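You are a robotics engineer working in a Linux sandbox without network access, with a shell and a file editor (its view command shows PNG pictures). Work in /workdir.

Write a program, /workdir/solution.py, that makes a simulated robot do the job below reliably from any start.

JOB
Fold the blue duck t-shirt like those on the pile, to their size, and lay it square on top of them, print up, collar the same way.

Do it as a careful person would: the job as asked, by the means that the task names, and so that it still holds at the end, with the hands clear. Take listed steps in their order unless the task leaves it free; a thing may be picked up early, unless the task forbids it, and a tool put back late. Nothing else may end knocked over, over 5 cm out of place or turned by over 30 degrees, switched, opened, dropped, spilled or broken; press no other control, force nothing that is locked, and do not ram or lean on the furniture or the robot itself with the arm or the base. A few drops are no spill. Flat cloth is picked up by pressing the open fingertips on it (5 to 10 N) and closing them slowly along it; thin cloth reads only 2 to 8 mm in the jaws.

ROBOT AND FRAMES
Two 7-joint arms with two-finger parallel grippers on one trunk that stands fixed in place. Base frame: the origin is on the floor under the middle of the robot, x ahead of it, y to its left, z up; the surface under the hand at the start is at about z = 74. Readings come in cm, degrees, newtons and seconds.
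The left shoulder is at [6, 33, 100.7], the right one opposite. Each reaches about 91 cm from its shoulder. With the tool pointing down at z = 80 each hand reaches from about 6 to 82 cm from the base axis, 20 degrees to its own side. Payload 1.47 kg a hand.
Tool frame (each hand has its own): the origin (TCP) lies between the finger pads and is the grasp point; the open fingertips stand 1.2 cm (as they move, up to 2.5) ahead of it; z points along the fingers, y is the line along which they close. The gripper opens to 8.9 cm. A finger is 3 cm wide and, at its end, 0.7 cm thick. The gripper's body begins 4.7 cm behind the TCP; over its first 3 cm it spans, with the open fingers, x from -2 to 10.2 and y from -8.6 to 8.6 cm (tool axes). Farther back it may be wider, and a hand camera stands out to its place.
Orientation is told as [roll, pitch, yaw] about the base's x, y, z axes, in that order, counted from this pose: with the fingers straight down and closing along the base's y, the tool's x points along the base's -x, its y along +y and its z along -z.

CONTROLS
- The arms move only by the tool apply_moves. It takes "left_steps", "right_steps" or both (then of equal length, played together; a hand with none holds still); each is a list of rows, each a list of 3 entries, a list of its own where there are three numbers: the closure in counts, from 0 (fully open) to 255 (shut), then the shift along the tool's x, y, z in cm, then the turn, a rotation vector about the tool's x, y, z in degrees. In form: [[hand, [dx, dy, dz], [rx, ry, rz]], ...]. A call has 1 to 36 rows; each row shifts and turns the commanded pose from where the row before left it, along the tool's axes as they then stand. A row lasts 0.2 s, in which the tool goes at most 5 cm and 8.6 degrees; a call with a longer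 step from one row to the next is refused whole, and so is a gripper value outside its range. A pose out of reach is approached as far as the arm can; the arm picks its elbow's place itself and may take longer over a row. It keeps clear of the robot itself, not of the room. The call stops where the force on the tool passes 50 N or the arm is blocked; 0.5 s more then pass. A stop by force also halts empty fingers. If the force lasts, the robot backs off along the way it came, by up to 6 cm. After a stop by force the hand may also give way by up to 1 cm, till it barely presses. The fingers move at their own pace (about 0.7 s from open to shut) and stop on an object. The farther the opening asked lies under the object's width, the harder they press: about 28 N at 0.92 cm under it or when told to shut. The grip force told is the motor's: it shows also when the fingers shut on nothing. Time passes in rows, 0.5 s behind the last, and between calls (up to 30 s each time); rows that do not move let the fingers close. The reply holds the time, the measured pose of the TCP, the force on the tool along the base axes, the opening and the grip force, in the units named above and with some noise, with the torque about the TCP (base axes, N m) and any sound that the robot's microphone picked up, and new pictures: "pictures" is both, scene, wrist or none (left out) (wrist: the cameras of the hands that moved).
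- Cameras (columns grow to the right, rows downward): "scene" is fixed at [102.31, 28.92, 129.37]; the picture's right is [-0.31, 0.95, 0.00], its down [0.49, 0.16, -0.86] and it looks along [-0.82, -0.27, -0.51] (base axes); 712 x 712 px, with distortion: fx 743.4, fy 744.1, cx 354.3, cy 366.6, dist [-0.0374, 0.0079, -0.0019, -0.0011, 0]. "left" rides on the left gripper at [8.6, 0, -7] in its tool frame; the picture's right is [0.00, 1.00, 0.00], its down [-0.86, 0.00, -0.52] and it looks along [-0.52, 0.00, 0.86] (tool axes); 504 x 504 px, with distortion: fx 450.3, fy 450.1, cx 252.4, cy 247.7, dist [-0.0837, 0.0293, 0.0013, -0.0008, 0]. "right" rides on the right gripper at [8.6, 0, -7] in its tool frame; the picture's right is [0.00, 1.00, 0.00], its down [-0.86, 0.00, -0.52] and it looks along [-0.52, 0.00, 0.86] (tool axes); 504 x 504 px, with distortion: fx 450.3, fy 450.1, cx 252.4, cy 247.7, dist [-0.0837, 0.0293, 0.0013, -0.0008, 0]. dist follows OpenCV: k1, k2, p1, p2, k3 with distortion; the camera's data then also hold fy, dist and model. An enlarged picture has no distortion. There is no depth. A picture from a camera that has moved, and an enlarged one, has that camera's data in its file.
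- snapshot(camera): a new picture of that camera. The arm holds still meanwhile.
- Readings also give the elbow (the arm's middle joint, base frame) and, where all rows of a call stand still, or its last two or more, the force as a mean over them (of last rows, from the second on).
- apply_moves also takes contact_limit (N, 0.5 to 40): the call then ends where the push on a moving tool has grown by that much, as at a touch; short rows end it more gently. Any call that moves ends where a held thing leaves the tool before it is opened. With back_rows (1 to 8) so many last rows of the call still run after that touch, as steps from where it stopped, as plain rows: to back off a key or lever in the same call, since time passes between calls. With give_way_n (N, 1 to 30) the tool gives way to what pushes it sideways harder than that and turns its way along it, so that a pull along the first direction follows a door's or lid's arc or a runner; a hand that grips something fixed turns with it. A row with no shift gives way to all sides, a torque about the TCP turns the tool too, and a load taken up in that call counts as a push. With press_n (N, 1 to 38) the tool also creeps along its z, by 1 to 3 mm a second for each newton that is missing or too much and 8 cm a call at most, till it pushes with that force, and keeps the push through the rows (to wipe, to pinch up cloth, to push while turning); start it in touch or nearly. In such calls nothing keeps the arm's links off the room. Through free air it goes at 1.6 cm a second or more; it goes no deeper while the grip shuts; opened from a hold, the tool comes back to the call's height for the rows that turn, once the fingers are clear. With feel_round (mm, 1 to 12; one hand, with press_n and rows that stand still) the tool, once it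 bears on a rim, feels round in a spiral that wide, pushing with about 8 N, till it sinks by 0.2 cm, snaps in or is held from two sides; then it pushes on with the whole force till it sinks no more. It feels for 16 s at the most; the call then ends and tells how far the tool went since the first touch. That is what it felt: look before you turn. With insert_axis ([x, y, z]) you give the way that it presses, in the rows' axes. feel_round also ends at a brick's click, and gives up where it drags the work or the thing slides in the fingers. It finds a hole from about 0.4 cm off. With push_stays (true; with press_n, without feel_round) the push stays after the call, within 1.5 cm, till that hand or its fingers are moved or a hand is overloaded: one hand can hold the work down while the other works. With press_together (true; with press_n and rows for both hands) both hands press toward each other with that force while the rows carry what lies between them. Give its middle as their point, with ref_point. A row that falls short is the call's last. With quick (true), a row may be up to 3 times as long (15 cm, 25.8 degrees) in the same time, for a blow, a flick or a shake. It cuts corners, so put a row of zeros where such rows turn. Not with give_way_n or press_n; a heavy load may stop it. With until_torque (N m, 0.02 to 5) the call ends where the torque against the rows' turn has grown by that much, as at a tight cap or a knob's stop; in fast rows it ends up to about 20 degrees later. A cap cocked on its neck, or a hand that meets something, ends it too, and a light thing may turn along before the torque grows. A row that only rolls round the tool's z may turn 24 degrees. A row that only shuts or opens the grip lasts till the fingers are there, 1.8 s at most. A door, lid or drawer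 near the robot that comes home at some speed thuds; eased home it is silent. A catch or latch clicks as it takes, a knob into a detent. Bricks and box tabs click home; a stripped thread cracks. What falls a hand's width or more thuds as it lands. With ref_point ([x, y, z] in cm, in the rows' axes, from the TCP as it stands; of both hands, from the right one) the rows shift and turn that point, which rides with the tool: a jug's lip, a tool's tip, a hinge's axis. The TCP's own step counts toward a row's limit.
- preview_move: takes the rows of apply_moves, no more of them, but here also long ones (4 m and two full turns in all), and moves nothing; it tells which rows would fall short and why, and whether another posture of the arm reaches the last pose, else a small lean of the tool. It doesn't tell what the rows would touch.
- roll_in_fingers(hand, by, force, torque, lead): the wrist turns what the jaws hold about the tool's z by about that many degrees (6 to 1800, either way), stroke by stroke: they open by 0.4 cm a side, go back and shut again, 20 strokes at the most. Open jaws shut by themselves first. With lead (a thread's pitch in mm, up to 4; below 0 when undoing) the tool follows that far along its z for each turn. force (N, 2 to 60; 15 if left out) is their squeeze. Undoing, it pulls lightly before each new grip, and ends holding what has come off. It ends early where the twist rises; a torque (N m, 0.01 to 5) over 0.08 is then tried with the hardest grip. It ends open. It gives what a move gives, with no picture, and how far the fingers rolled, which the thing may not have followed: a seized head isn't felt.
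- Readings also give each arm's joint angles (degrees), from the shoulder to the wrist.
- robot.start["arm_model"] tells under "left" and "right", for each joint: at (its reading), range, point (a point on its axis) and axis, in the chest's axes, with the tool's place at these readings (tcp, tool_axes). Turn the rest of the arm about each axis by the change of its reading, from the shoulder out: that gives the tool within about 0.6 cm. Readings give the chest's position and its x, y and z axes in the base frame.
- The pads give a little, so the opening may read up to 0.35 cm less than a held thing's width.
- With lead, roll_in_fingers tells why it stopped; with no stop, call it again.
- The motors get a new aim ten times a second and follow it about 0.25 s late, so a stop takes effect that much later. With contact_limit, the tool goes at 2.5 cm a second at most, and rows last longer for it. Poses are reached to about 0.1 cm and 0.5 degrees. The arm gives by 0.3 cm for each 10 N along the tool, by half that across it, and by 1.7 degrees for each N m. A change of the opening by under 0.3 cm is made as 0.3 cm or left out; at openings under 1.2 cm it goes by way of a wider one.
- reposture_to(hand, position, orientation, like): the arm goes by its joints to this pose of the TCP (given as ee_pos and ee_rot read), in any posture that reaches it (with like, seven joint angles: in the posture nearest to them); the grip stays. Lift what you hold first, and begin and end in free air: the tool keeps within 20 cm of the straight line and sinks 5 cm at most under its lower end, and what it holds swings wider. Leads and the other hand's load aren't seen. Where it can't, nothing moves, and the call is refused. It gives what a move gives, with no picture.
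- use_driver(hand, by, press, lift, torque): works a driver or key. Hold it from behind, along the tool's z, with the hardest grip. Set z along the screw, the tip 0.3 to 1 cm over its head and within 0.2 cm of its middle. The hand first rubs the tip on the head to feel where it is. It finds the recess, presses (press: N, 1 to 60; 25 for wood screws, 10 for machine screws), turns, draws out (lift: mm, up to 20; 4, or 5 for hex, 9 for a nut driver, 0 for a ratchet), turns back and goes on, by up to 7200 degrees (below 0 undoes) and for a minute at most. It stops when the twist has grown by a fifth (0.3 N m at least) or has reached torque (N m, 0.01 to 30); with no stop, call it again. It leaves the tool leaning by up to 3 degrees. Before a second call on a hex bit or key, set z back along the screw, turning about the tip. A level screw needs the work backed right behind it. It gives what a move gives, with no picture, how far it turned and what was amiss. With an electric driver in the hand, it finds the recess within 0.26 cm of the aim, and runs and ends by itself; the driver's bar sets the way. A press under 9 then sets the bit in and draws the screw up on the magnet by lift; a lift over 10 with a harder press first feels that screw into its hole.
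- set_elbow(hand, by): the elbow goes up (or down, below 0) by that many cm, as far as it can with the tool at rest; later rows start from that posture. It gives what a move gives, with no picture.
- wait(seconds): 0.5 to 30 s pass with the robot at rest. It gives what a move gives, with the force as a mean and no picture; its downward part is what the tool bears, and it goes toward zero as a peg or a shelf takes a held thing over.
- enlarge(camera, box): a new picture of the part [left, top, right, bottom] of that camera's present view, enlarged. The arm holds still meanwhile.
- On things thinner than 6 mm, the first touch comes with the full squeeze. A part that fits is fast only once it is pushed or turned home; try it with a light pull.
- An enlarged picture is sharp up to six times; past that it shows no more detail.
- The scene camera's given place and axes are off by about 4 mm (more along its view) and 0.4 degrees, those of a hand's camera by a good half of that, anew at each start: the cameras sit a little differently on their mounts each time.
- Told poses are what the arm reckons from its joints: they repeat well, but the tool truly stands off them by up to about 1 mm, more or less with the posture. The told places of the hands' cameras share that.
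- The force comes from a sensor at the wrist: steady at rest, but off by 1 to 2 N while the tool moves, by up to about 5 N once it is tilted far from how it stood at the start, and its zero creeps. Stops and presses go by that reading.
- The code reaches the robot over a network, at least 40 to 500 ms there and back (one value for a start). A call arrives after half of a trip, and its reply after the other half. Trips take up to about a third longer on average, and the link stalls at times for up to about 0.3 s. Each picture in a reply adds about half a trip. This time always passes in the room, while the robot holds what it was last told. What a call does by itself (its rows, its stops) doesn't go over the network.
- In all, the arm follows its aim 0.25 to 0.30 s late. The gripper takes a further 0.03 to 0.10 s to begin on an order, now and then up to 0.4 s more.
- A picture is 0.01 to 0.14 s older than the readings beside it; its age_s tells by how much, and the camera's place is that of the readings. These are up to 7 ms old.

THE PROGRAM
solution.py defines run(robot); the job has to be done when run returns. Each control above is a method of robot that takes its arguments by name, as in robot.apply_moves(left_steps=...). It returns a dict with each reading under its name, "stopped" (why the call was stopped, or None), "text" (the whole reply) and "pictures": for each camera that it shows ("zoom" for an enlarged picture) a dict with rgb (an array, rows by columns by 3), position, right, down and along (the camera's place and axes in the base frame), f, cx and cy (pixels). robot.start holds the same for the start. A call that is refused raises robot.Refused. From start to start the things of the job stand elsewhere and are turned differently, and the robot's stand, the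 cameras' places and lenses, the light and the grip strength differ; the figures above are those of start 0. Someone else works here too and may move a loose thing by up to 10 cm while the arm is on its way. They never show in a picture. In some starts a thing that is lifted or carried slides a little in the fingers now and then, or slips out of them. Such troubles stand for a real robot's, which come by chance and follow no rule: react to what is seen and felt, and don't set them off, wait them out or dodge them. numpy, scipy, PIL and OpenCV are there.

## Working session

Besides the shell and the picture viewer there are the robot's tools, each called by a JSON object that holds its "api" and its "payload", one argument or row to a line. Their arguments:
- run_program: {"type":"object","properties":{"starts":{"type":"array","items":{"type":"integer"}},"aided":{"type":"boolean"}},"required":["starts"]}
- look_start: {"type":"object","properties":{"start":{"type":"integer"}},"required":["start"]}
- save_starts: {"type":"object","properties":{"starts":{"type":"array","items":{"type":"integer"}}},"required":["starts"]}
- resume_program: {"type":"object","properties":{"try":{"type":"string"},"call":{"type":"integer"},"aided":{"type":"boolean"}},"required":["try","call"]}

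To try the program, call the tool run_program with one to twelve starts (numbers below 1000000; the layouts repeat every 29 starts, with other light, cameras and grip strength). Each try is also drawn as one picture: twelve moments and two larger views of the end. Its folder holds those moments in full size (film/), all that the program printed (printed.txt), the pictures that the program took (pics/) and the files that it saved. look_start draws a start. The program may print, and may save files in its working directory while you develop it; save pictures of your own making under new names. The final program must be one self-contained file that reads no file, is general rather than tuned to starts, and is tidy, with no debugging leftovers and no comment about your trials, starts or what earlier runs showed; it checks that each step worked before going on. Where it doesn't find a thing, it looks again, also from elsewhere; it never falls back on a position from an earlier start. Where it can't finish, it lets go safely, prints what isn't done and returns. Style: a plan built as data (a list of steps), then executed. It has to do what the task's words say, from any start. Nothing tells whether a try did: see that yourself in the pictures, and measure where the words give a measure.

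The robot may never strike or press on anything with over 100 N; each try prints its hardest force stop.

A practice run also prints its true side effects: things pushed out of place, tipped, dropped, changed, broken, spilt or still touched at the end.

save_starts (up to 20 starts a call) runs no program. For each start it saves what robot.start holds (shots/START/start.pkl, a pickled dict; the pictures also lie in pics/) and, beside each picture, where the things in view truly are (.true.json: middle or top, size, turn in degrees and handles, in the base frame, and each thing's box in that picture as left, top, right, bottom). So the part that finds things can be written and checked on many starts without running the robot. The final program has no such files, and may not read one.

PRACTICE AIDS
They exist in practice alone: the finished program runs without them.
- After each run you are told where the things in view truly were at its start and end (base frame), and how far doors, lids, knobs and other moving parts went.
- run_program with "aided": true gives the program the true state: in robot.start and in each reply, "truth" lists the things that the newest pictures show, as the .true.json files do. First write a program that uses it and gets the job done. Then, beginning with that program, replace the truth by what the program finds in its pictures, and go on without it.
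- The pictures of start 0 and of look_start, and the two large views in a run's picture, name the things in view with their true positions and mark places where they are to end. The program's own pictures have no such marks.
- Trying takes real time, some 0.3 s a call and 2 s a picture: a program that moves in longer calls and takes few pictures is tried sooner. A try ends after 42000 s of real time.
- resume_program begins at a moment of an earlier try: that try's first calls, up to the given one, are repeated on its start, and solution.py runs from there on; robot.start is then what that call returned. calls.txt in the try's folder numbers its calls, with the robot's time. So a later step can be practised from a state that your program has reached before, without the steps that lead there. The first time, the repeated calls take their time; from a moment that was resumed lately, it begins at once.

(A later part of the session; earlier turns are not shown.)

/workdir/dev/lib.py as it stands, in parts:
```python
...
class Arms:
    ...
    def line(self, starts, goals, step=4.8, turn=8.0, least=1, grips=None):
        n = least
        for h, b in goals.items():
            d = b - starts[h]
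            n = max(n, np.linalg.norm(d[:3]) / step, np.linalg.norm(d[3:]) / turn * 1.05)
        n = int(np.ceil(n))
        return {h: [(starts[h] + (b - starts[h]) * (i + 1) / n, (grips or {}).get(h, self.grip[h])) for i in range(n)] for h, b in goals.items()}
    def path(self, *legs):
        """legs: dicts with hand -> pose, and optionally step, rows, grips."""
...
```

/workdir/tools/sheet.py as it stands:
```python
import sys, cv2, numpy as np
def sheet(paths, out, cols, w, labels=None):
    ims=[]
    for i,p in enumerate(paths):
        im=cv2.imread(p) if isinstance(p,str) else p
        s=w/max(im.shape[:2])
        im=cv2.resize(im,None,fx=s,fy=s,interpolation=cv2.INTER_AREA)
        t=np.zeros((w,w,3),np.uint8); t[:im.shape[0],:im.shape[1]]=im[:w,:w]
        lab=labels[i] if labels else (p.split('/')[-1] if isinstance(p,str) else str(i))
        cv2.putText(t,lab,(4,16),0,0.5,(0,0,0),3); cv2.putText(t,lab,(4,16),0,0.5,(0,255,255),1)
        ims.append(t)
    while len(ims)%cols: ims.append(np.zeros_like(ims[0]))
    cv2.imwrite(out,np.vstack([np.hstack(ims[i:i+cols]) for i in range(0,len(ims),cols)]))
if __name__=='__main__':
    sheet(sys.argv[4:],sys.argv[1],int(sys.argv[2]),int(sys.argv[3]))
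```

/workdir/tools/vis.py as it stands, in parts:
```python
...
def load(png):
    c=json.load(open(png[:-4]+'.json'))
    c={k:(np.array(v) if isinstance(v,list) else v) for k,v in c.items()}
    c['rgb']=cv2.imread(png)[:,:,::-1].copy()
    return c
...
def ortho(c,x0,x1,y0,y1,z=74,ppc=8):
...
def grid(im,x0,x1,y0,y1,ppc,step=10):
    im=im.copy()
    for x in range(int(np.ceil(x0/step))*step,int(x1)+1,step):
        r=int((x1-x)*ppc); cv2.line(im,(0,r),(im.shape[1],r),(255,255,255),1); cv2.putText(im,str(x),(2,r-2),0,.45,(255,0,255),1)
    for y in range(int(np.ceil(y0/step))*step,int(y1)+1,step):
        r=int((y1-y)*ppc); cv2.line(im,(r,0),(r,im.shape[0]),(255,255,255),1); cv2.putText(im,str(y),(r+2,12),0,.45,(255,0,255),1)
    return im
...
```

View /workdir/runs/014_start1/film.png

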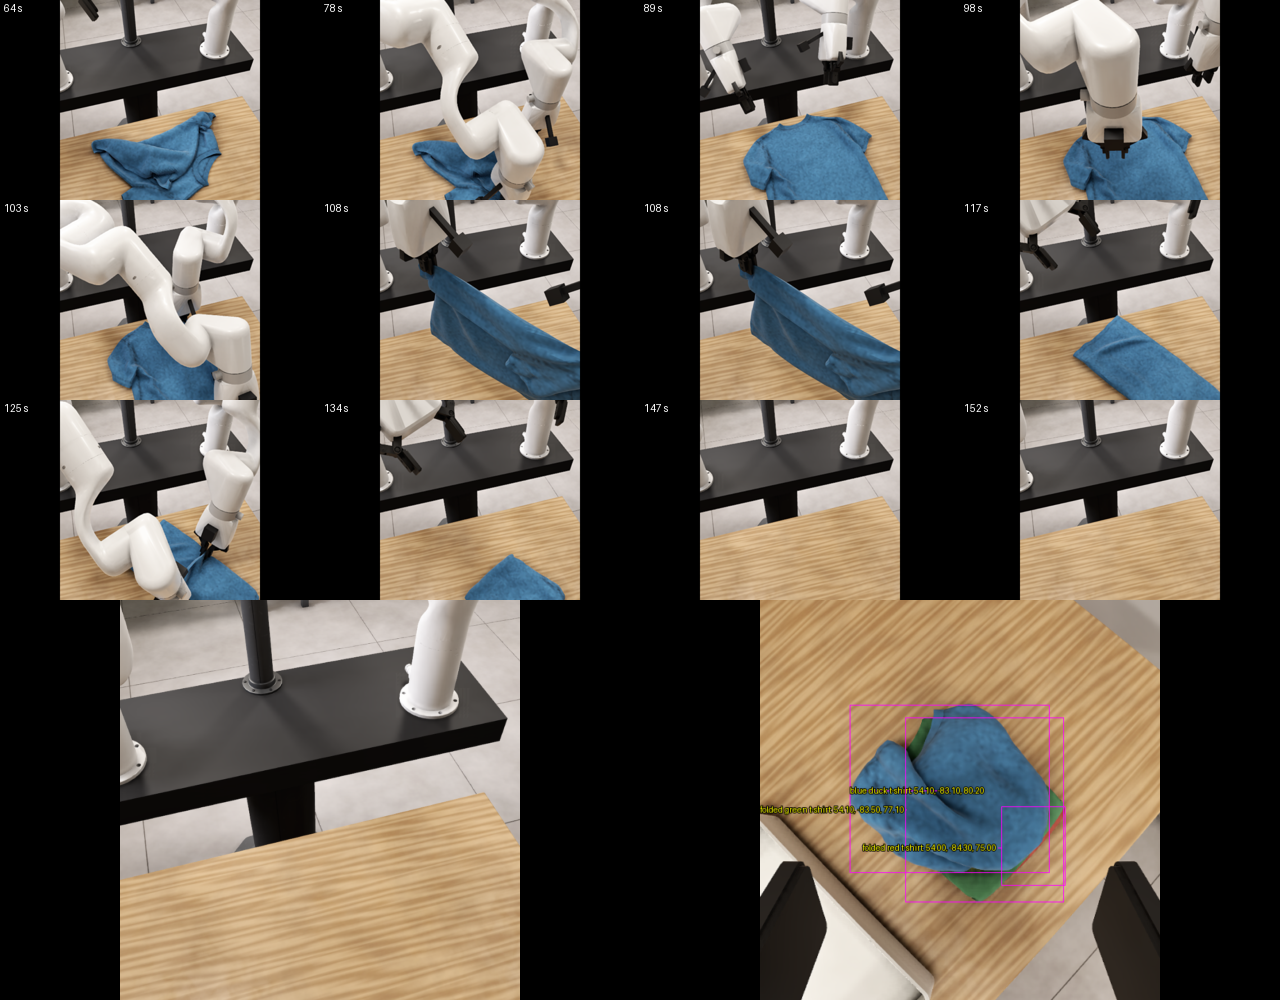

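```bash
cd /workdir; P=runs/013_start1/pics; python3 tools/sheet.py tmp/a.png 4 440 $P/063_zoom.png $P/067_right.png $P/068_right.png $P/069_left.png $P/069_scene.png $P/070_right.png $P/071_right.png $P/073_right.png; grep -rh "folded green" runs/*/log.txt runs/*/printed.txt | cut -c1-500 | head -3; cat tools/base.py | head -60
```

```text
import numpy as np, cv2
from scipy.spatial.transform import Rotation as Rot
R0 = np.diag([-1.0, 1.0, -1.0])
def rot_of(rpy):
    return Rot.from_euler('xyz', rpy, degrees=True).as_matrix() @ R0
def rpy_of(R):
    return Rot.from_matrix(R @ R0.T).as_euler('xyz', degrees=True)
class Bot:
    def __init__(s, robot):
        s.r = robot; s.last = robot.start
        s.grip = {'left': 0, 'right': 0}
    def pose(s, h):
        return np.array(s.last[h + '_ee_pos']), rot_of(s.last[h + '_ee_rot'])
    def rows(s, h, p1, R1, n):
        p0, Ra = s.pose(h)
        rv = Rot.from_matrix(Ra.T @ R1).as_rotvec()
        out = []; R = Ra
        for i in range(n):
            out.append([s.grip[h], (R.T @ (p1 - p0) / n).tolist(), np.degrees(rv / n).tolist()])
            R = R @ Rot.from_rotvec(rv / n).as_matrix()
        return out
    def go(s, goals, v=4.0, w=7.0, **kw):
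        n = 1
        for h, (p, R) in goals.items():
            p0, Ra = s.pose(h)
            n = max(n, int(np.ceil(np.linalg.norm(np.array(p) - p0) / v)), int(np.ceil(np.degrees(Rot.from_matrix(Ra.T @ R).magnitude()) / w)))
        rows = {h + '_steps': s.rows(h, np.array(p, float), R, n) for h, (p, R) in goals.items()}
        for i in range(0, n, 36):
            k = kw if i + 36 >= n else {}
            s.last = s.r.apply_moves(**{a: b[i:i + 36] for a, b in rows.items()}, **k)
        return s.last
    def hand(s, n=4, **g):
        s.grip.update(g)
        s.last = s.r.apply_moves(**{h + '_steps': [[s.grip[h], [0, 0, 0], [0, 0, 0]]] * n for h in g})
        return s.last
    def say(s, tag):
        import time
        r = s.last
        print(f"[{tag}] t={r['time']} real={time.time() - T0:.0f} stop={r['stopped']}", *[f"{h[0]}: p{r[h + '_ee_pos']} r{r[h + '_ee_rot']} F{r[h + '_wrist_force']} o={r[h + '_opening']} g={r[h + '_grasp_force']}" for h in ('left', 'right')])
        for l in r['text'].split('\n'):
            if not l.startswith(('time', 'left_', 'right_', 'chest', 'left joints', 'right joints')): print('    ', l)
        for t in r.get('truth') or []:
            if 'own_corners' in t and r.get('pictures'): print('     truth', t['own_corners'], t['neck'], t['lies_open'], t['top_z'])
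import time
T0 = time.time()
def aim(z, xhint):
    z = np.array(z, float); z /= np.linalg.norm(z)
    x = np.array(xhint, float); x -= z * (x @ z); x /= np.linalg.norm(x)
    return np.stack([x, np.cross(z, x), z], 1)
```

View /workdir/tmp/a.png

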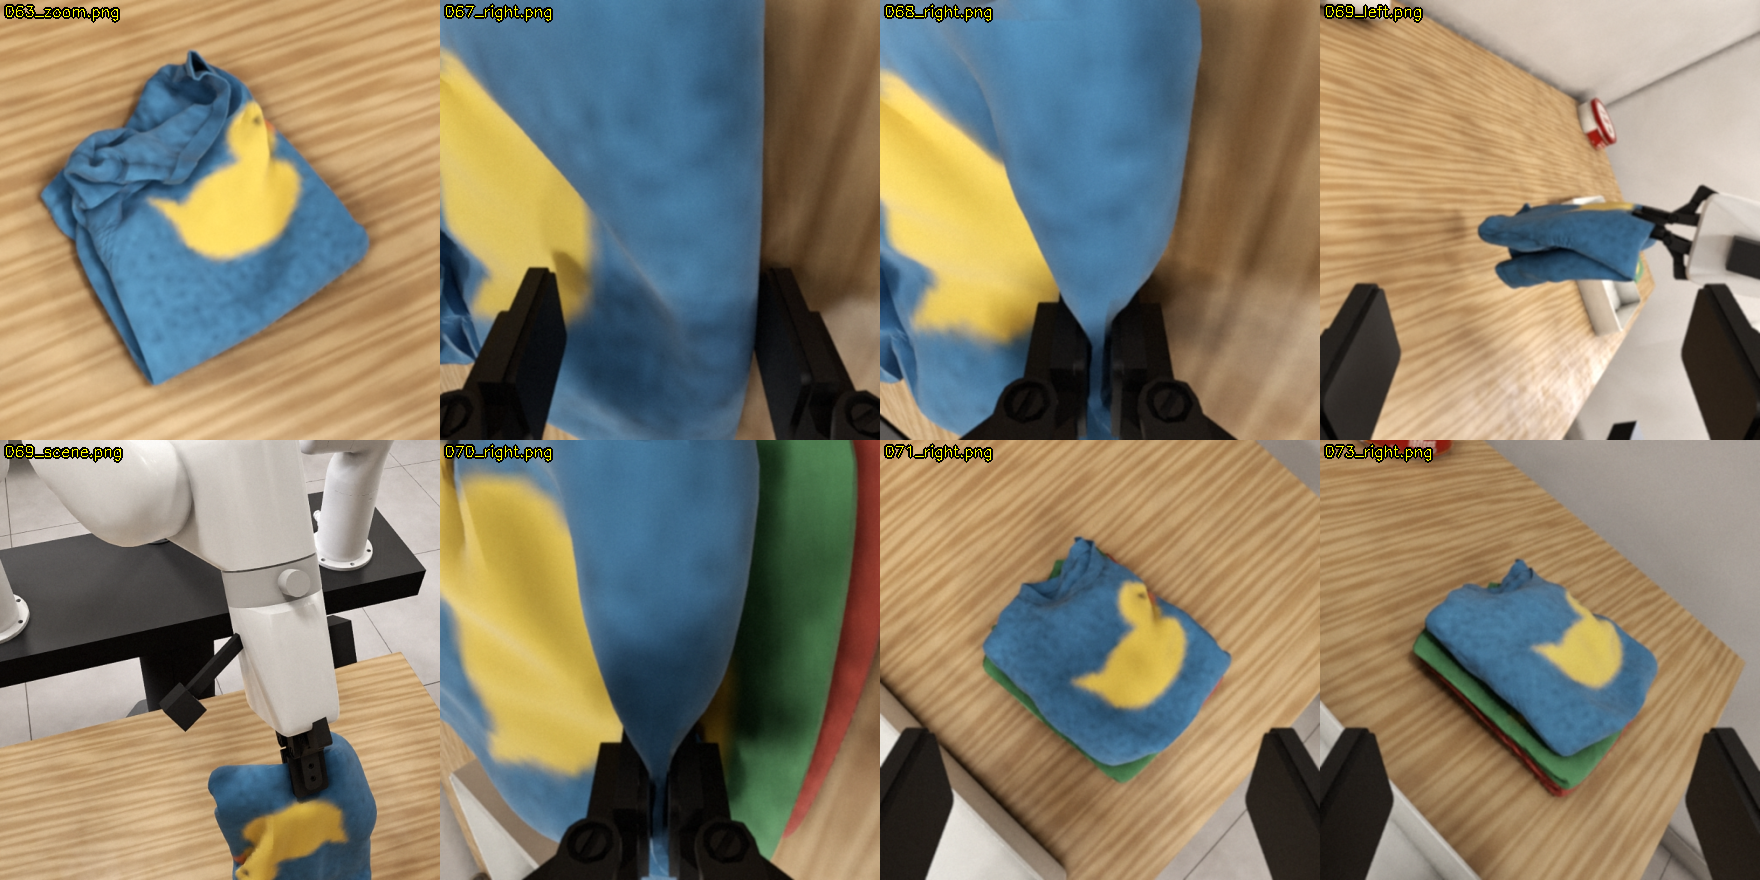

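```bash
cd /workdir; for f in e2 e3 e4; do echo "#### $f"; sed -n '/^def run/,$p' dev/$f.py; done; grep -n "^def " dev/e2.py dev/e3.py dev/e4.py; cat tools/mock.py tools/vis.py tmp/d6.py
```

```text
#### e2
def run(robot):
    a = Arms(robot)
    start_part(a)
#### e3
def run(robot):
    a = Arms(robot); a.truth(robot.start)
    x, cy = 55, -3
    tip, inward = tip_of(robot.start['pictures']['left'], a.aim['right'], towards(90))
    g = corner_pose('left', tip, inward, 6)
    log('tip', tip, inward, g)
    a.go({'left': raised(g, 5), 'step': 12, 'grips': {'left': counts(6)}}, {'left': g, 'step': 3}, tag='down')
    a.pinch(['left'], pictures='wrist')
    yaw = a.aim['left'][3]
    a.go({'left': raised(a.aim['left'], 2), 'grips': {'right': 0}, 'rows': 2},
         {'left': pose('left', [x - 3, cy - 8, 110], yaw), 'right': pose('right', [x - 5, cy - 45, 105], 180), 'step': 9},
         {'left': pose('left', [x - 3, cy - 20, 132], yaw), 'right': pose('right', [x - 8, cy - 52, 115], 150), 'step': 9}, {'rows': 2}, tag='hang', pictures='both')
    a.go({'left': pose('left', [x, cy + 25, 92], yaw), 'right': view_pose('right', np.array([x - 8, cy - 25, 120]), [x, cy - 8, 74]), 'step': 8}, tag='rope2', pictures='both')
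    tip, inward = tip_of(a.last['pictures']['right'], a.aim['left'], towards(-90))
    g = corner_pose('right', tip, inward, 6)
    span = np.linalg.norm(g[:3] - a.aim['left'][:3])
    log('tip', tip, inward, g, span)
    a.go({'right': raised(g, 5), 'step': 12, 'grips': {'right': counts(6)}}, {'right': g, 'step': 3}, tag='down')
    a.pinch(['right'], pictures='wrist')
    def pair(x, z, s):
        return {'left': pose('left', [x, cy + s / 2, z], 270), 'right': pose('right', [x, cy - s / 2, z], 90)}
    a.go({**pair(x + 8, 110, span), 'step': 8}, {**pair(x + 15, 110, span + 1)}, {'rows': 2}, tag='diag', pictures='both')
    a.go({**pair(x - 15, 79, span), 'step': 6}, {'grips': {'left': 100, 'right': 100}, 'rows': 2, **pair(x - 15, 79.2, span + 1)},
         {**pair(x - 15, 90, span + 8), 'step': 8},
         {'left': view_pose('left', np.array([x - 8, cy + 16, 122]), [x, cy, 74]), 'right': view_pose('right', np.array([x - 8, cy - 16, 122]), [x, cy, 74]), 'step': 12, 'grips': {'left': 0, 'right': 0}}, tag='lay', pictures='wrist')
    pickle.dump(robot.enlarge(camera='left', box=[100, 80, 400, 380])['pictures'], open('zoom.pkl', 'wb'))
#### e4
def run(robot):
    a = Arms(robot)
    spots = {}
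    for h, p, n in (('left', [45.8, 15.0], [0.05, 1]), ('right', [62.9, -0.5], [0.95, 0.3])):
        n = unit(n)
        spots[h] = (np.array(p), n, heading(n) - 90 + (180 if h == 'left' else 0))
    spots['left'] = (*spots['left'][:2], 177)
    spots['right'] = (*spots['right'][:2], -252.5)
    edge_pinch(a, spots)
    def pair(x, z, tilt, s=22.5):
        return {h: tips_at(h, [x, -3 + SIDE[h] * s / 2, z], 90 if h == 'left' else -270, [tilt, -SIDE[h] * 15]) for h in SIDE}
    a.go({**{h: raised(a.aim[h], 10) for h in SIDE}, 'step': 6}, {**pair(68, 114, 10), 'step': 7}, {**pair(80, 113, 20), 'rows': 4}, {'rows': 1}, tag='hang', pictures='both')
    end = pair(39, 75.5, 40)
    a.go({**pair(50, 83, 30), 'step': 5.5}, {**end, 'rows': 3}, {**{h: raised(q, 0.05) for h, q in end.items()}, 'grips': {h: counts(2.5) for h in SIDE}, 'rows': 2},
         {h: raised(back(q, 5), 1) for h, q in end.items()}, {h: raised(back(q, 5), 10) for h, q in end.items()}, tag='lay')
    r = look(a, [55, -3])
    for h in SIDE: robot.enlarge(camera=h, box=[50, 20, 450, 420])
    if a.shirt['lies_open'] < 0.8: return
    hem, v, u = frame(a)
    P = outline(r['pictures']['left'])
    side_fold(a, hem, v, u, P, {'left': (18.5, 9.0, 35)}, 'sleeveL')
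    P2 = outline(a.last['pictures']['left'])
    side_fold(a, hem, v, u, P2, {'left': (2.2, 7.5, 35)}, 'hemL')
    P3 = outline(a.last['pictures']['right'])
    side_fold(a, hem, v, -u, P3, {'right': (21, 9.0, 0), 'left': (2.2, 7.0, 20)}, 'bothR')
dev/e2.py:1:def start_part(a):
dev/e2.py:29:def run(robot):
dev/e3.py:1:def tip_of(pic, holder, along):
dev/e3.py:8:def corner_pose(h, tip, inward, opening, depth=2.6):
dev/e3.py:11:def run(robot):
dev/e4.py:1:def frame(a):
dev/e4.py:6:def side_edge(P, hem, v, u, along):
dev/e4.py:9:def side_fold(a, hem, v, u, P, jobs, tag):
dev/e4.py:32:def run(robot):
"""Kinematic dry run with the arm's IK: row limits, reach, joint ends, clearances; renders a flat texture of the table."""
import sys, pickle, glob, json, numpy as np, cv2
sys.path.insert(0,'/workdir/tools')
import vis
from kin import Chain
from scipy.spatial.transform import Rotation as Rot
D=np.diag([-1.,1,-1]); SH={'left':np.array([6,33,100.7]),'right':np.array([6,-33,100.7])}
B=(0,120,-130,70); PPC=8
class Refused(Exception): pass
def balls(c,q):
    p,R,J,P=c.fk(q); z=R[:,2]
    seg=lambda a,b,r,n,name:[(*(a+(b-a)*t),r,name) for t in np.linspace(0,1,n)]
    w5=J[3:,4]*np.sign(J[3:,4]@(P[4]-P[3])); knee=P[4]-w5*22
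    o=seg(P[0],P[2],5.5,5,0)+seg(P[3],knee,5.5,3,1)+seg(knee,P[4],4.8,5,2)+seg(P[4],p-z*24.7,5,2,3)+seg(p-z*24.7,p-z*8,4.5,5,4)
    o+=seg(p-z*6-R[:,1]*4.5,p-z*6+R[:,1]*4.5,2.5,3,5)+seg(p+R@[8.6,0,-8],p+R@[5,0,-10],2.6,2,6)+seg(p-z*2,p+z*1.2,1.5,2,7)
    return np.array(o)
NAMES='upper elbow fore wrist body knuckle camera finger'.split()
class Mock:
    Refused=Refused
    def __init__(s,start=0,tex=None,q=None,truth=None,render=True):
        s.start=pickle.load(open(f'/workdir/shots/{start}/start.pkl','rb')); s.render=render
        s.truth=truth or json.load(open(f'/workdir/shots/{start}/pics/000_scene.true.json'))['things']
        s.start['truth']=s.truth
        s.c={h:Chain(s.start['arm_model'][h]) for h in SH}
        s.q={h:np.radians(q[h] if q else s.start[h+'_joint angles']) for h in SH}
        s.p={};s.R={}
        for h in SH: s.p[h],s.R[h]=s.c[h].fk(s.q[h])[:2]
        s.g={h:0 for h in SH}; s.t=0; s.warn=[]; s.obst=[]
        s.tex=tex if tex is not None else np.full(((B[1]-B[0])*PPC,(B[3]-B[2])*PPC,3),(200,160,100),np.uint8)
        pics=s.start['pictures']; s.start.update(s.reply()); s.start['pictures']=pics
    def pic(s,h,box=None):
        c=dict(s.start['pictures'][h])
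        if h!='scene':
            R=s.R[h]; c.update(position=s.p[h]+R@[8.6,0,-7],right=R@[0,1,0],down=R@[-.8557,0,-.5175],along=R@[-.5175,0,.8557])
        n=c['rgb'].shape[0]
        if box is not None:
            k=n/(box[2]-box[0]); c.update(f=c['f']*k,cx=(c['cx']-box[0])*k,cy=(c['cy']-box[1])*k); c.pop('dist'); c.pop('fy')
        if not s.render: return c
        v,u=np.mgrid[:n,:n]
        K=np.array([[c['f'],0,c['cx']],[0,c.get('fy',c['f']),c['cy']],[0,0,1.]])
        xy=cv2.undistortPoints(np.stack([u,v],-1).reshape(-1,1,2).astype(float),K,np.asarray(c.get('dist',np.zeros(5)),float)).reshape(n,n,2)
        d=xy[...,:1]*c['right']+xy[...,1:]*c['down']+c['along']
        P=c['position']+d*((74.3-c['position'][2])/np.minimum(d[...,2:],-1e-3))
        c['rgb']=cv2.remap(s.tex,((B[3]-P[...,1])*PPC-.5).astype('f'),((B[1]-P[...,0])*PPC-.5).astype('f'),1)
        return c
    def reply(s,pics=(),text=''):
        r=dict(s.start); r.update(time=round(s.t,1),text=text,stopped=None,pictures={h:s.pic(h) for h in pics})
        for h in SH:
            r[h+'_ee_pos']=s.p[h].round(2).tolist(); r[h+'_ee_rot']=Rot.from_matrix(s.R[h]@D).as_euler('xyz',degrees=True).tolist()
            r[h+'_opening']=round(max(0.4,8.9*(1-s.g[h]/255)),2); r[h+'_grasp_force']=25. if s.g[h]>245 else 0.
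            r[h+'_joint angles']=np.degrees(s.q[h]).round(1).tolist()
        return r
    def check(s,warn,i):
        b={h:balls(s.c[h],s.q[h]) for h in SH}
        def put(k,v,txt):
            if k not in warn or v<warn[k][0]: warn[k]=(v,txt)
        d=np.linalg.norm(b['left'][:,None,:3]-b['right'][None,:,:3],axis=-1)-b['left'][:,None,3]-b['right'][None,:,3]
        k=np.unravel_index(d.argmin(),d.shape)
        if d.min()<4: put('close',d.min(),f"WARN arms close {d.min():.1f} row {i} {NAMES[int(b['left'][k[0],4])]}/{NAMES[int(b['right'][k[1],4])]}")
        for h in SH:
            m=b[h][b[h][:,4]<7]; lo=m[:,2]-m[:,3]
            if lo.min()<75.5: put(h+'low',lo.min(),f'WARN {h} {NAMES[int(m[lo.argmin(),4])]} low {lo.min():.1f} row {i}')
            m=b[h][b[h][:,4]>=3]; e=np.hypot(np.hypot(m[:,0]-6,m[:,1]-SH[h][1]),np.maximum(m[:,2]-101,0))-m[:,3]-6
            if e.min()<4: put(h+'base',e.min(),f'WARN {h} near its base {e.min():.1f} row {i}')
            q=np.degrees(s.q[h]); rg=np.degrees(s.c[h].rng); e=np.minimum(q-rg[:,0],rg[:,1]-q)
            if e.min()<8: put(h+'joint',e.min(),f'WARN {h} joint {e.argmin()+1} at {q[e.argmin()]:.0f} row {i}')
            if q[3]<22: put(h+'str',q[3],f'WARN {h} stretched j4={q[3]:.0f} row {i}')
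        return put
    def apply_moves(s,left_steps=None,right_steps=None,pictures=None,quick=False,**k):
        st={h:v for h,v in (('left',left_steps),('right',right_steps)) if v}
        json.dumps([st,k]); assert len({len(v) for v in st.values()})==1
        warn={}
        for i in range(len(next(iter(st.values())))):
            assert i<36
            bad={}; dq=0
            for h,rows in st.items():
                g,d,r=rows[i]; m=3 if quick else 1
                assert 0<=g<=255 and np.linalg.norm(d)<=5*m and (np.linalg.norm(r)<=8.6*m or (abs(r[2])<=24 and np.hypot(r[0],r[1])<1e-6 and np.linalg.norm(d)<1e-6)),(h,i,rows[i])
                q0=s.q[h]; dp=s.R[h]@d; dr=Rot.from_rotvec(np.array(r)/2,degrees=True).as_matrix()
                for _ in range(2):
                    s.p[h]=s.p[h]+dp/2; s.R[h]=s.R[h]@dr
                    s.q[h],e,a=s.c[h].ik(s.q[h],s.p[h],s.R[h],lam=0.01)
                s.g[h]=g; dq=max(dq,np.degrees(np.abs(s.q[h]-q0).max()))
                if e>0.3 or a>1: bad[h]=e
            put=s.check(warn,i)
            for h,e in bad.items(): put(h+'far',-e,f'WARN {h} SHORT {e:.1f} row {i} at {s.p[h].round()}')
            if dq>(45 if quick else 30): put('fast',-dq,f'WARN fast joint {dq:.0f} row {i}')
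            s.t+=.2
        s.t+=.9
        w=[t for v,t in warn.values()]; s.warn+=w
        return s.reply({'both':['scene',*st],'wrist':list(st),'scene':['scene']}.get(pictures,[]),'\n'.join(['time']+w))
    def reposture_to(s,hand,position,orientation,like=None):
        json.dumps([position,orientation,like])
        s.p[hand]=np.array(position,float); s.R[hand]=Rot.from_euler('xyz',orientation,degrees=True).as_matrix()@D
        s.q[hand],e,a=s.c[hand].ik(np.radians(like) if like else s.q[hand],s.p[hand],s.R[hand],it=100,lam=0.01); s.t+=2.5
        return s.reply(text='time'+('\nWARN reposture short' if e>.3 else ''))
    def wait(s,seconds): s.t+=seconds; return s.reply()
    def snapshot(s,camera): return dict(pictures={camera:s.pic(camera)},text='',stopped=None,truth=s.truth)
    def enlarge(s,camera,box): return dict(pictures={'zoom':s.pic(camera,box)},text='',stopped=None,truth=s.truth)
    def preview_move(s,**k): return dict(text='every row is in reach',stopped=None)
def tex_from(*pngs): return vis.mosaic([vis.load(p) for p in pngs],*B,74.3,PPC)
def dry(m,show=True):
    import runpy,os
    f=runpy.run_path('/workdir/solution.py')['run']; os.chdir('/workdir/tmp'); open('log.txt','w')
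    try: f(m)
    finally:
        if show: print(''.join(l[:210].rstrip()+'\n' for l in open('log.txt') if not l.startswith(('     truth','     tray'))))
        os.chdir('/workdir')
import numpy as np, cv2, json
def load(png):
    c=json.load(open(png[:-4]+'.json'))
    c={k:(np.array(v) if isinstance(v,list) else v) for k,v in c.items()}
    c['rgb']=cv2.imread(png)[:,:,::-1].copy()
    return c
def project(c,P):
    P=np.asarray(P,float)
    d=P-c['position']
    z=d@c['along']; zz=np.maximum(z,1e-3)
    x=d@c['right']/zz; y=d@c['down']/zz
    r2=x*x+y*y
    k=c.get('dist')
    if k is not None:
        k1,k2,p1,p2,k3=k
        g=1+k1*r2+k2*r2*r2+k3*r2**3
        x,y=x*g+2*p1*x*y+p2*(r2+2*x*x), y*g+p1*(r2+2*y*y)+2*p2*x*y
    u=c['f']*x+c['cx']; v=c.get('fy',c['f'])*y+c['cy']
    bad=(z<1)|(r2>1.2)
    return np.stack([np.where(bad,-1e4,u),np.where(bad,-1e4,v)],-1)
def ortho(c,x0,x1,y0,y1,z=74,ppc=8):
    # picture as robot sees: up = +x, right = -y
    xs=x1-(np.arange(int((x1-x0)*ppc))+.5)/ppc; ys=y1-(np.arange(int((y1-y0)*ppc))+.5)/ppc
    X,Y=np.meshgrid(xs,ys,indexing='ij')
    uv=project(c,np.stack([X,Y,np.full_like(X,z)],-1)).astype(np.float32)
    im=cv2.remap(c['rgb'],uv[...,0],uv[...,1],cv2.INTER_LINEAR)
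    h,w=c['rgb'].shape[:2]
    ok=(uv[...,0]>0)&(uv[...,0]<w-1)&(uv[...,1]>0)&(uv[...,1]<h-1)
    if w==504: ok&=~((uv[...,1]>310)&((uv[...,0]<100)|(uv[...,0]>400)))
    return im,ok,uv
def grid(im,x0,x1,y0,y1,ppc,step=10):
    im=im.copy()
    for x in range(int(np.ceil(x0/step))*step,int(x1)+1,step):
        r=int((x1-x)*ppc); cv2.line(im,(0,r),(im.shape[1],r),(255,255,255),1); cv2.putText(im,str(x),(2,r-2),0,.45,(255,0,255),1)
    for y in range(int(np.ceil(y0/step))*step,int(y1)+1,step):
        r=int((y1-y)*ppc); cv2.line(im,(r,0),(r,im.shape[0]),(255,255,255),1); cv2.putText(im,str(y),(r+2,12),0,.45,(255,0,255),1)
    return im
def mosaic(cs,x0,x1,y0,y1,z=74,ppc=8):
    best=None
    for c in cs:
        im,ok,uv=ortho(c,x0,x1,y0,y1,z,ppc)
        s=np.where(ok,np.linalg.norm(uv-[c['cx'],c['cy']],axis=-1),1e9)
        if best is None: best=s; out=im*ok[...,None]
        else:
            m=s<best; out[m]=im[m]; best=np.minimum(best,s)
    return out.astype(np.uint8)
import sys; sys.path.insert(0,'/workdir/tools')
import mock, numpy as np, cv2
B=mock.B; P=mock.PPC
def tex(c,psi,l,w):
    V=np.array([np.cos(np.radians(psi)),np.sin(np.radians(psi))]);U=np.array([-V[1],V[0]])
    pts=[c+V*a*l/2+U*b*w/2 for a,b in((1,1),(1,-1),(-1,-1),(-1,1))]
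    t=np.zeros(((B[1]-B[0])*P,(B[3]-B[2])*P,3),np.uint8); t[:]=(200,160,100)
    cv2.fillPoly(t,[np.array([[(B[3]-y)*P,(B[1]-x)*P] for x,y in pts],np.int32)],(50,110,160)); return t
T=[tex(np.array([56.3,1.5]),35,42,17.5),tex(np.array([64,2]),30,21,17.5)]
m=mock.Mock(1,tex=T[0],q={'left':[20,-20,0,130,0,50,-60],'right':[20,-20,0,130,0,50,60]})
raw=m.apply_moves; n=[0]
def am(**k):
    n[0]+=1; m.tex=T[0 if n[0]<9 else 1]; return raw(**k)
m.apply_moves=am
mock.dry(m)
```

View /workdir/runs/008_start1/film.png

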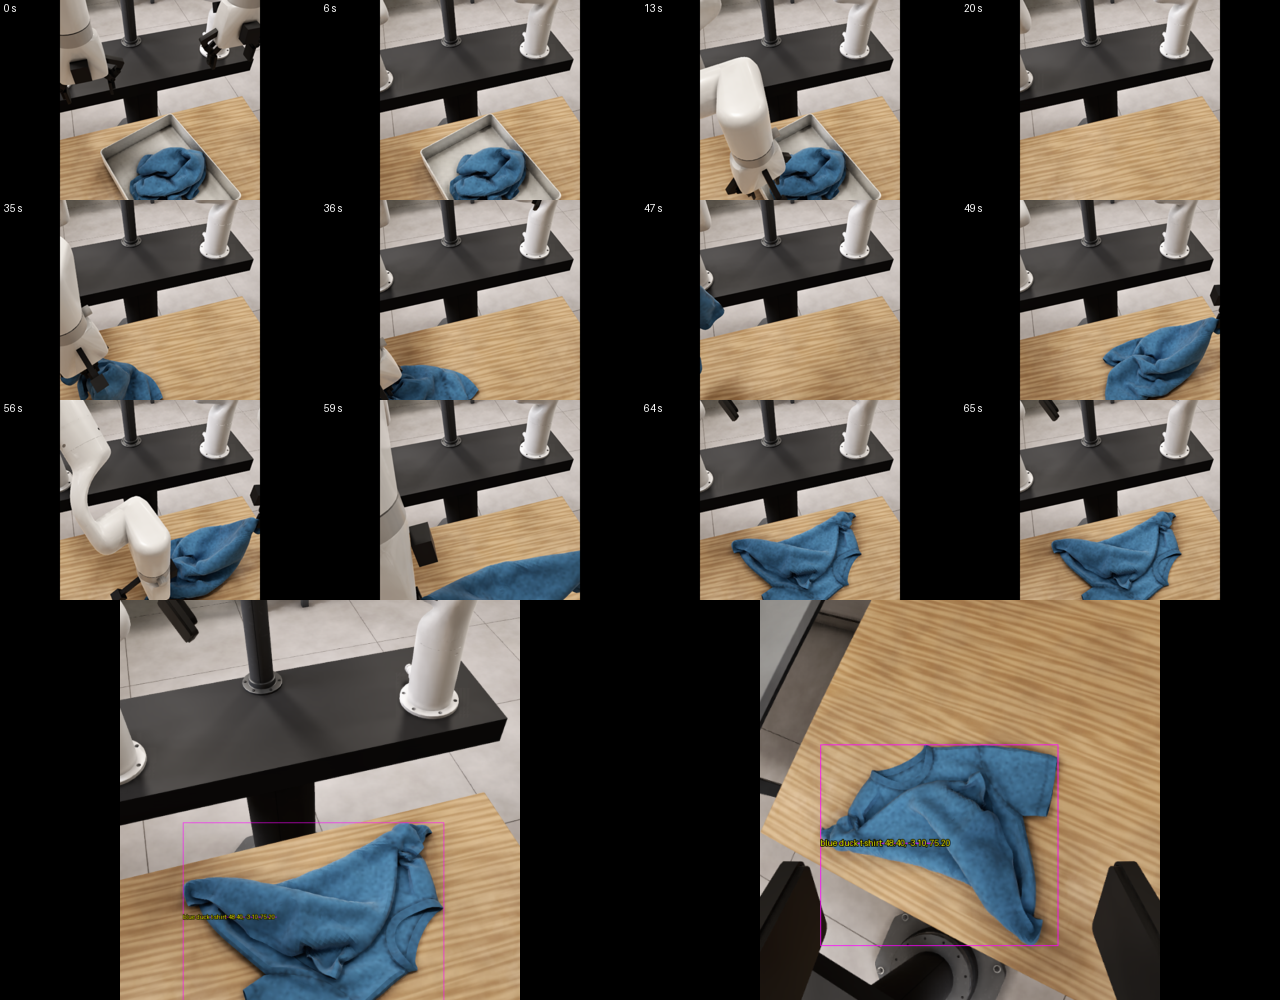

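```bash
cd /workdir; sed -n 1,28p dev/e2.py; sed -n 1,10p dev/e3.py; ls runs/007_start1/pics runs/008_start1/pics runs/009_start1/pics runs/005_start1/pics | grep png | tr '\n' ' '; cat runs/008_start1/log.txt | cut -c1-250 | head -40; python3 - <<'E'
import json,glob
for s in range(29):
    t=json.load(open(f'shots/{s}/pics/000_scene.true.json'))['things']
    tr=[x for x in t if 'tray' in x['name']]
    sh=[x for x in t if 'duck' in x['name']]
    print(s,[x['name'] for x in t if x not in tr+sh],tr and (tr[0]['centre'],tr[0]['yaw']), sh and sh[0]['neck'])
E
```

```text
def start_part(a):
    for t in a.robot.start['truth']:
        if 'tray' in t['name']: a.tray = t
    c = blue_points(a.robot.start['pictures']['scene'], 79).mean(0)
    a.go({'left': view_pose('left', np.array([c[0] - 5, c[1] + 16, 135]), [c[0], c[1] + 8, 74]), 'right': view_pose('right', np.array([c[0] - 8, c[1] - 35, 135]), [c[0], c[1] - 35, 74])}, tag='survey', pictures='wrist')
    p = np.array([c[0] - 8, c[1] - 68, 130])
    a.go({'right': view_pose('right', p, [c[0], c[1] - 80, 74])}, tag='pile', pictures='wrist')
    if not hasattr(a, 'tray'):
        a.tray = dict(centre=[c[0], c[1], 77], yaw=-109)
    tc, yaw = np.array(a.tray['centre'][:2]), a.tray['yaw']
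    rim = tc + towards(yaw) * 12.3
    g = pose('right', [*rim, 79.3], yaw + 90, period=180)
    a.go({'right': raised(g, 10), 'grips': {'right': 100}}, tag='over rim', pictures='wrist')
    a.go({'right': g, 'step': 3}, {'grips': {'right': 255}}, tag='rim')
    g2 = g + [0, -48, 0.3, wrap(-90 - yaw), 0, 0]
    g2[0] = tc[0]
    a.go({'right': raised(g, 0.3)}, {'right': g2}, {'right': raised(g2, -0.3)}, {'grips': {'right': 100}}, {'right': raised(g2, 12)}, tag='slide')
    tc = g2[:2] + [0, 12.3]
    r = a.go({'right': view_pose('right', np.array([tc[0] - 2, tc[1], 112]), [*tc, 76]), 'grips': {'right': 0}}, tag='look', pictures='wrist')
    s = blue_points(r['pictures']['right'], 80).mean(0)
    g = pose('right', [*s, 81.0], 180)
    a.go({'right': raised(g, 8), 'grips': {'right': 70}}, tag='above')
    cy = tc[1] + 52
    x = min(tc[0], 56)
    a.go({'right': g}, {'grips': {'right': 255}}, {'right': pose('right', [*s, 122], 180)},
         {'right': pose('right', [x, cy + 14, 122], 200), 'left': pose('left', [35, cy + 45, 125])},
         {'right': pose('right', [x, cy - 30, 86], 200), 'left': view_pose('left', np.array([x - 8, cy + 12, 120]), [x, cy - 5, 74])}, tag='rope', pictures='both')
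    return x, cy
def tip_of(pic, holder, along):
    P = blue_points(pic)
    d = (P - holder[:2]) @ along
    tip = P[d > d.max() - 0.4].mean(0)
    near = P[np.linalg.norm(P - tip, axis=1) < 5]
    inward = unit(near.mean(0) - tip)
    return tip, inward
def corner_pose(h, tip, inward, opening, depth=2.6):
    p = tip + inward * depth
    return pose(h, [*p, TABLE + tip_length(opening) + 0.5], heading(inward))
000_left.png 000_right.png 000_scene.png 001_left.png 001_right.png 002_right.png 000_left.png 000_right.png 000_scene.png 001_left.png 001_right.png 003_right.png 004_right.png 009_right.png 013_left.png 013_right.png 013_scene.png 014_left.png 014_right.png 014_scene.png 016_left.png 018_left.png 018_right.png 018_scene.png 019_left.png 019_right.png 019_scene.png 021_right.png 023_left.png 023_right.png 023_scene.png 024_left.png 024_right.png 026_zoom.png 029_zoom.png 031_left.png 031_right.png 033_left.png 033_right.png 033_scene.png 036_left.png 036_right.png 037_zoom.png 038_zoom.png 040_left.png 043_left.png 043_right.png 046_left.png 048_left.png 048_right.png 051_left.png 051_right.png 053_left.png 053_right.png      truth [[57.6, -14.4, 74.2], [51.3, -18.3, 74.2], [53.9, -32.8, 74.1], [57.5, -9.1, 74.1]] [50.4, -29.4, 77.6] 0.23 87.4
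     tray [56.2, -52.0, 77.2] -90.0 0
tip [57.7801235 -7.7017018] [-0.21580026 -0.97643753] [ 57.21904282 -10.24043937  76.59152237 257.53751896   0.
  -0.        ]
#1 down t=38.9 real=912  L [57.5 -10.5 76.9] F[-0.2 -0.3 0.1] o=6.0 R [56.0 -29.9 86.0] F[0.6 0.1 -0.1] o=0.64
#2 pinch t=42.6 real=1093  L [57.8 -10.6 77.0] F[1.7 -0.1 7.2] o=0.6 R [56.0 -29.9 86.0] F[0.8 0.2 -0.4] o=0.64
     truth [[56.6, -15.2, 74.7], [51.8, -18.0, 74.7], [53.8, -32.8, 74.1], [58.0, -9.2, 74.8]] [50.6, -28.9, 77.7] 0.2 87.4
     tray [56.2, -52.0, 77.2] -90.0 0
#3 hang t=46.5 real=1282  L [52.3 -23.3 131.3] F[-0.2 0.3 -0.8] o=0.52 R [47.1 -55.1 115.0] F[0.5 0.0 0.0] o=8.88
     truth [[50.6, -20.1, 105.7], [61.7, -36.5, 91.1], [48.7, -34.1, 92.2], [54.0, -23.6, 129.1]] [51.2, -26.3, 112.1] 0.15 132.2
     tray [56.2, -52.0, 77.2] -90.0 0
#4 rope2 t=49.4 real=1426  L [54.8 22.1 91.6] F[-0.3 -0.4 -0.5] o=0.52 R [47.0 -28.1 120.0] F[0.5 -1.2 1.0] o=8.88
     truth [[51.5, 11.6, 74.1], [63.4, -9.6, 74.3], [46.9, -8.4, 74.6], [55.0, 23.5, 89.4]] [48.0, 12.2, 74.8] 0.35 91.7
tip [ 59.82034043 -11.46284138] [-0.16899148  0.98561751] [  59.38096258   -8.90023585   76.59152237 -260.27081318    0.
    0.        ] 34.80572641928706
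#5 down t=52.3 real=1552  L [54.8 22.0 91.7] F[0.1 0.1 -0.3] o=0.52 R [59.2 -8.9 76.6] F[0.5 -0.1 1.7] o=6.0
#6 pinch t=56.4 real=1773  L [54.8 22.0 91.7] F[0.0 -0.1 0.0] o=0.52 R [59.5 -8.9 76.8] F[0.9 -0.4 6.9] o=0.48
     truth [[51.5, 11.6, 74.1], [60.6, -10.0, 74.1], [46.9, -8.4, 74.6], [55.1, 23.5, 89.5]] [48.0, 12.2, 74.8] 0.33 91.8
#7 diag t=59.2 real=1933  L [70.1 14.8 109.5] F[-0.1 -0.2 -0.5] o=0.52 R [70.2 -20.8 109.5] F[0.2 0.3 -0.2] o=0.48
     truth [[70.0, -5.2, 86.0], [71.7, -21.8, 105.9], [66.7, -15.2, 79.4], [70.5, 16.1, 107.2]] [69.1, 8.5, 88.7] 0.19 109.6
#8 lay t=64.4 real=2104  L [47.2 12.8 121.7] F[-0.2 0.1 -0.4] o=8.88 R [47.4 -18.9 121.7] F[0.7 -1.0 0.2] o=8.88
     truth [[59.5, -5.0, 76.0], [41.7, -22.3, 74.6], [66.3, -14.6, 74.7], [39.2, 16.4, 75.3]] [56.0, 9.4, 74.2] 0.51 79.0
0 [] ([55.2, 7.4, 77.2], -80.0) [49.2, 9.0, 76.6]
1 [] ([56.3, -4.6, 77.2], -73.0) [50.2, -3.7, 76.6]
2 [] [] [61.6, -2.6, 76.6]
3 [] ([51.0, -22.6, 77.2], -67.0) [44.9, -22.4, 76.6]
4 [] ([54.5, -10.0, 77.2], -100.0) [49.5, -6.5, 76.6]
5 [] ([57.1, -13.2, 77.2], -86.0) [51.4, -11.0, 76.6]
6 [] ([59.0, -16.2, 77.2], -70.0) [52.9, -15.6, 76.6]
7 [] ([47.8, 6.8, 77.2], -85.0) [42.0, 8.8, 76.6]
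8 [] ([52.1, 1.4, 77.2], -93.0) [46.6, 4.3, 76.6]
9 [] ([59.7, 3.2, 77.2], -66.0) [53.6, 3.3, 76.6]
10 [] ([49.5, -14.9, 77.2], -99.0) [44.4, -11.5, 76.6]
11 [] ([59.8, -1.1, 77.2], -108.0) [55.3, 3.1, 76.6]
12 [] ([45.7, -3.9, 77.2], -104.0) [41.0, 0.0, 76.6]
13 [] ([61.1, -1.9, 77.2], -91.0) [55.6, 0.7, 76.6]
14 [] ([55.2, 6.1, 77.2], -77.0) [49.1, 7.3, 76.6]
15 [] ([61.3, -2.2, 77.2], -84.0) [55.5, -0.3, 76.6]
16 [] ([42.6, -12.3, 77.2], -71.0) [36.5, -11.6, 76.6]
17 [] ([49.1, 11.7, 77.2], -70.0) [43.0, 12.2, 76.6]
18 [] ([57.0, 11.3, 77.2], -95.0) [51.7, 14.4, 76.6]
19 [] ([55.3, -10.5, 77.2], -109.0) [50.9, -6.2, 76.6]
20 [] ([44.4, 16.7, 77.2], -81.0) [38.5, 18.4, 76.6]
21 [] ([52.8, 10.8, 77.2], -82.0) [46.9, 12.6, 76.6]
22 [] ([41.2, -3.1, 77.2], -92.0) [35.7, -0.3, 76.6]
23 [] ([57.5, -8.7, 77.2], -96.0) [52.3, -5.5, 76.6]
24 [] ([48.0, -6.5, 77.2], -111.0) [43.7, -2.0, 76.6]
25 [] ([46.7, -7.1, 77.2], -108.0) [42.2, -2.9, 76.6]
26 [] ([45.3, 8.3, 77.2], -69.0) [39.1, 8.8, 76.6]
27 [] ([38.8, -5.1, 77.2], -97.0) [33.6, -1.9, 76.6]
28 [] ([47.7, 17.6, 77.2], -72.0) [41.6, 18.4, 76.6]
```

```bash
cd /workdir; python3 tools/sheet.py tmp/a.png 4 420 $(for d in runs/007_start*; do ls $d/pics/*left.png | tail -1; done)
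```

```text
(no output)
```

View /workdir/tmp/a.png

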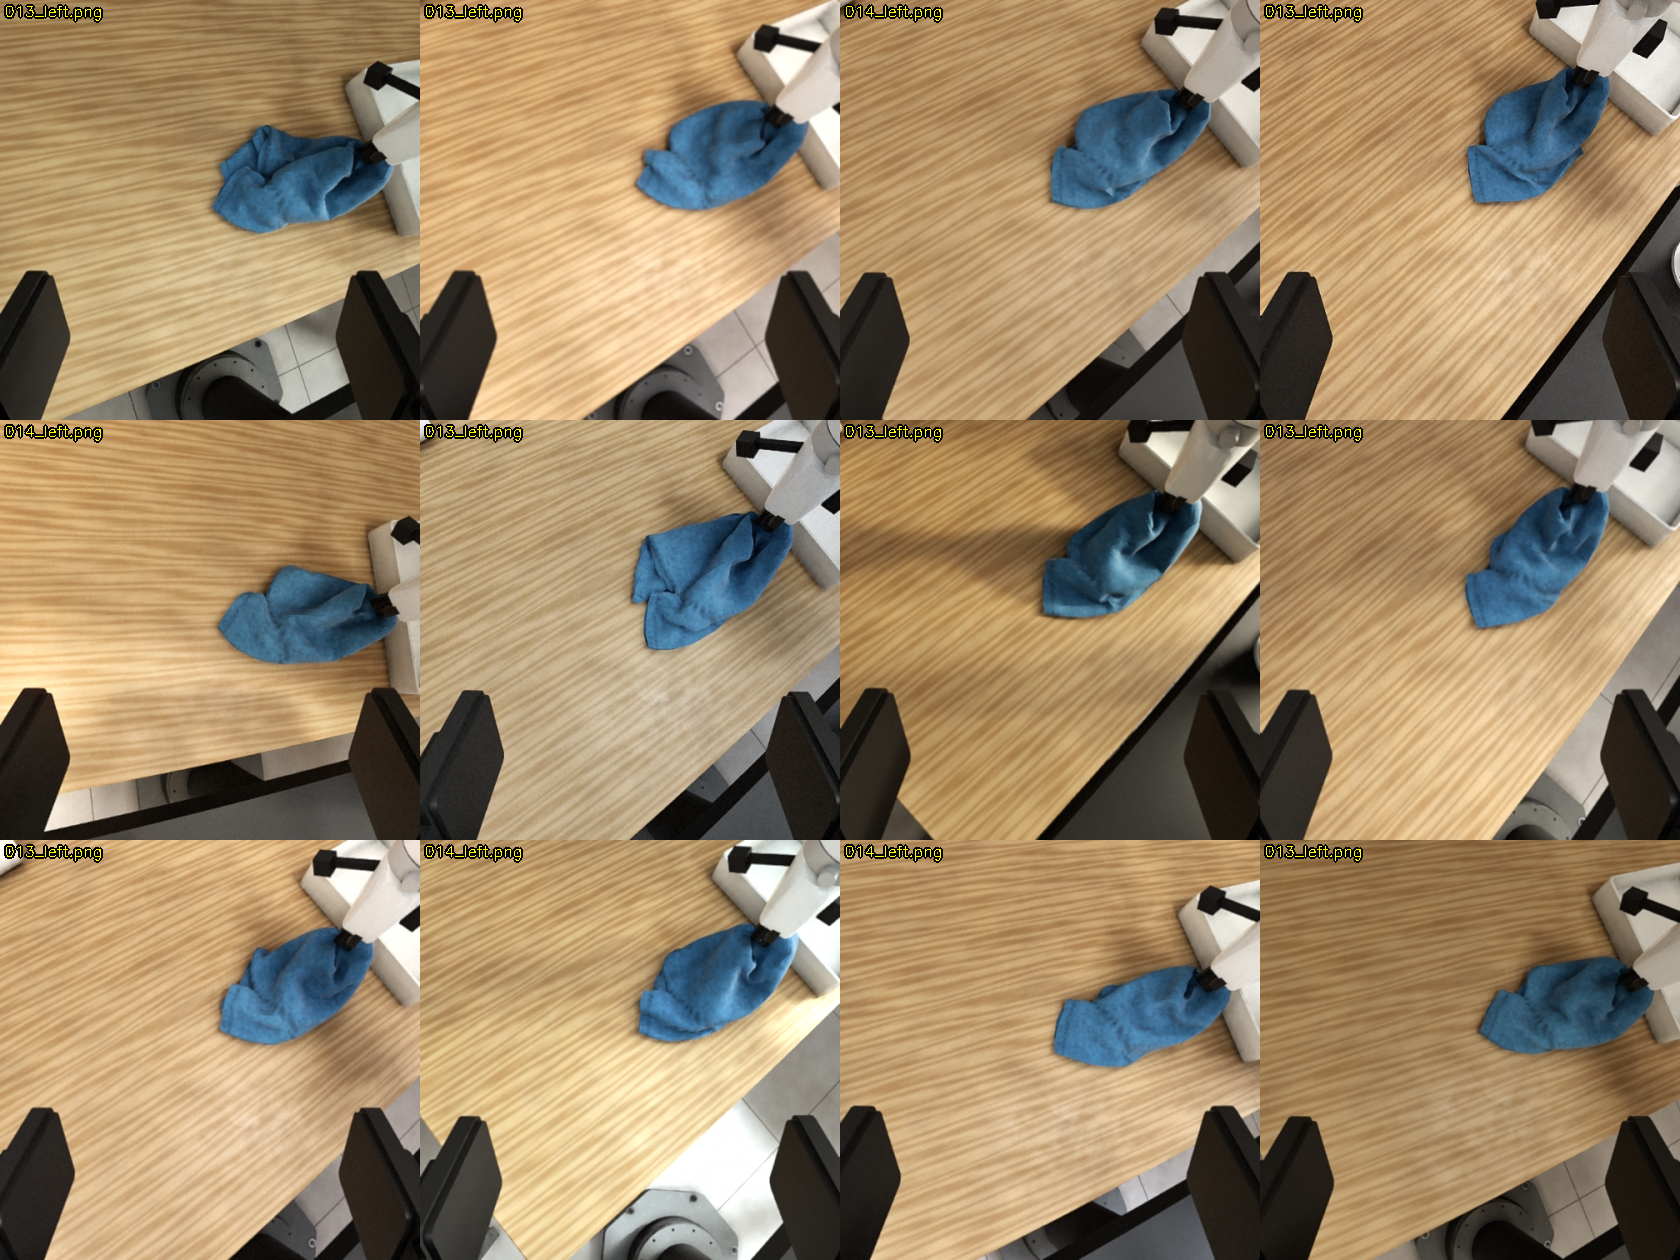

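```bash
cd /workdir; cat > tmp/o1.py <<'E'
import sys; sys.path.insert(0,'tools')
import vis,cv2,numpy as np
T=[('runs/008_start1/pics/024_left.png',(50,-3),74.3),('runs/009_start1/pics/037_zoom.png',(57,-3),74.3),('runs/009_start1/pics/053_left.png',(57,0),74.3),('runs/014_start1/pics/045_left.png',(56,1),75),('runs/014_start1/pics/054_zoom.png',(64,2),75.5),('runs/014_start1/pics/060_right.png',(54,-83),79.5)]
o=[]
for p,(x,y),z in T:
    B=(x-28,x+28,y-28,y+28); im,ok,_=vis.ortho(vis.load(p),*B,z,10); o.append(vis.grid(im,*B,10) if 0 else im)
    for k in range(0,560,50): cv2.line(im,(k,0),(k,8),(255,0,255),1); cv2.line(im,(0,k),(8,k),(255,0,255),1)
cv2.imwrite('tmp/a.png',np.vstack([np.hstack(o[:3]),np.hstack(o[3:])])[:,:,::-1])
E
python3 tmp/o1.py; python3 tools/sheet.py tmp/b.png 6 300 $(for d in runs/005_start*; do ls $d/pics/002_right.png; done) $(for d in runs/005_start*; do ls $d/pics/001_left.png; done)
```

```text
(no output)
```

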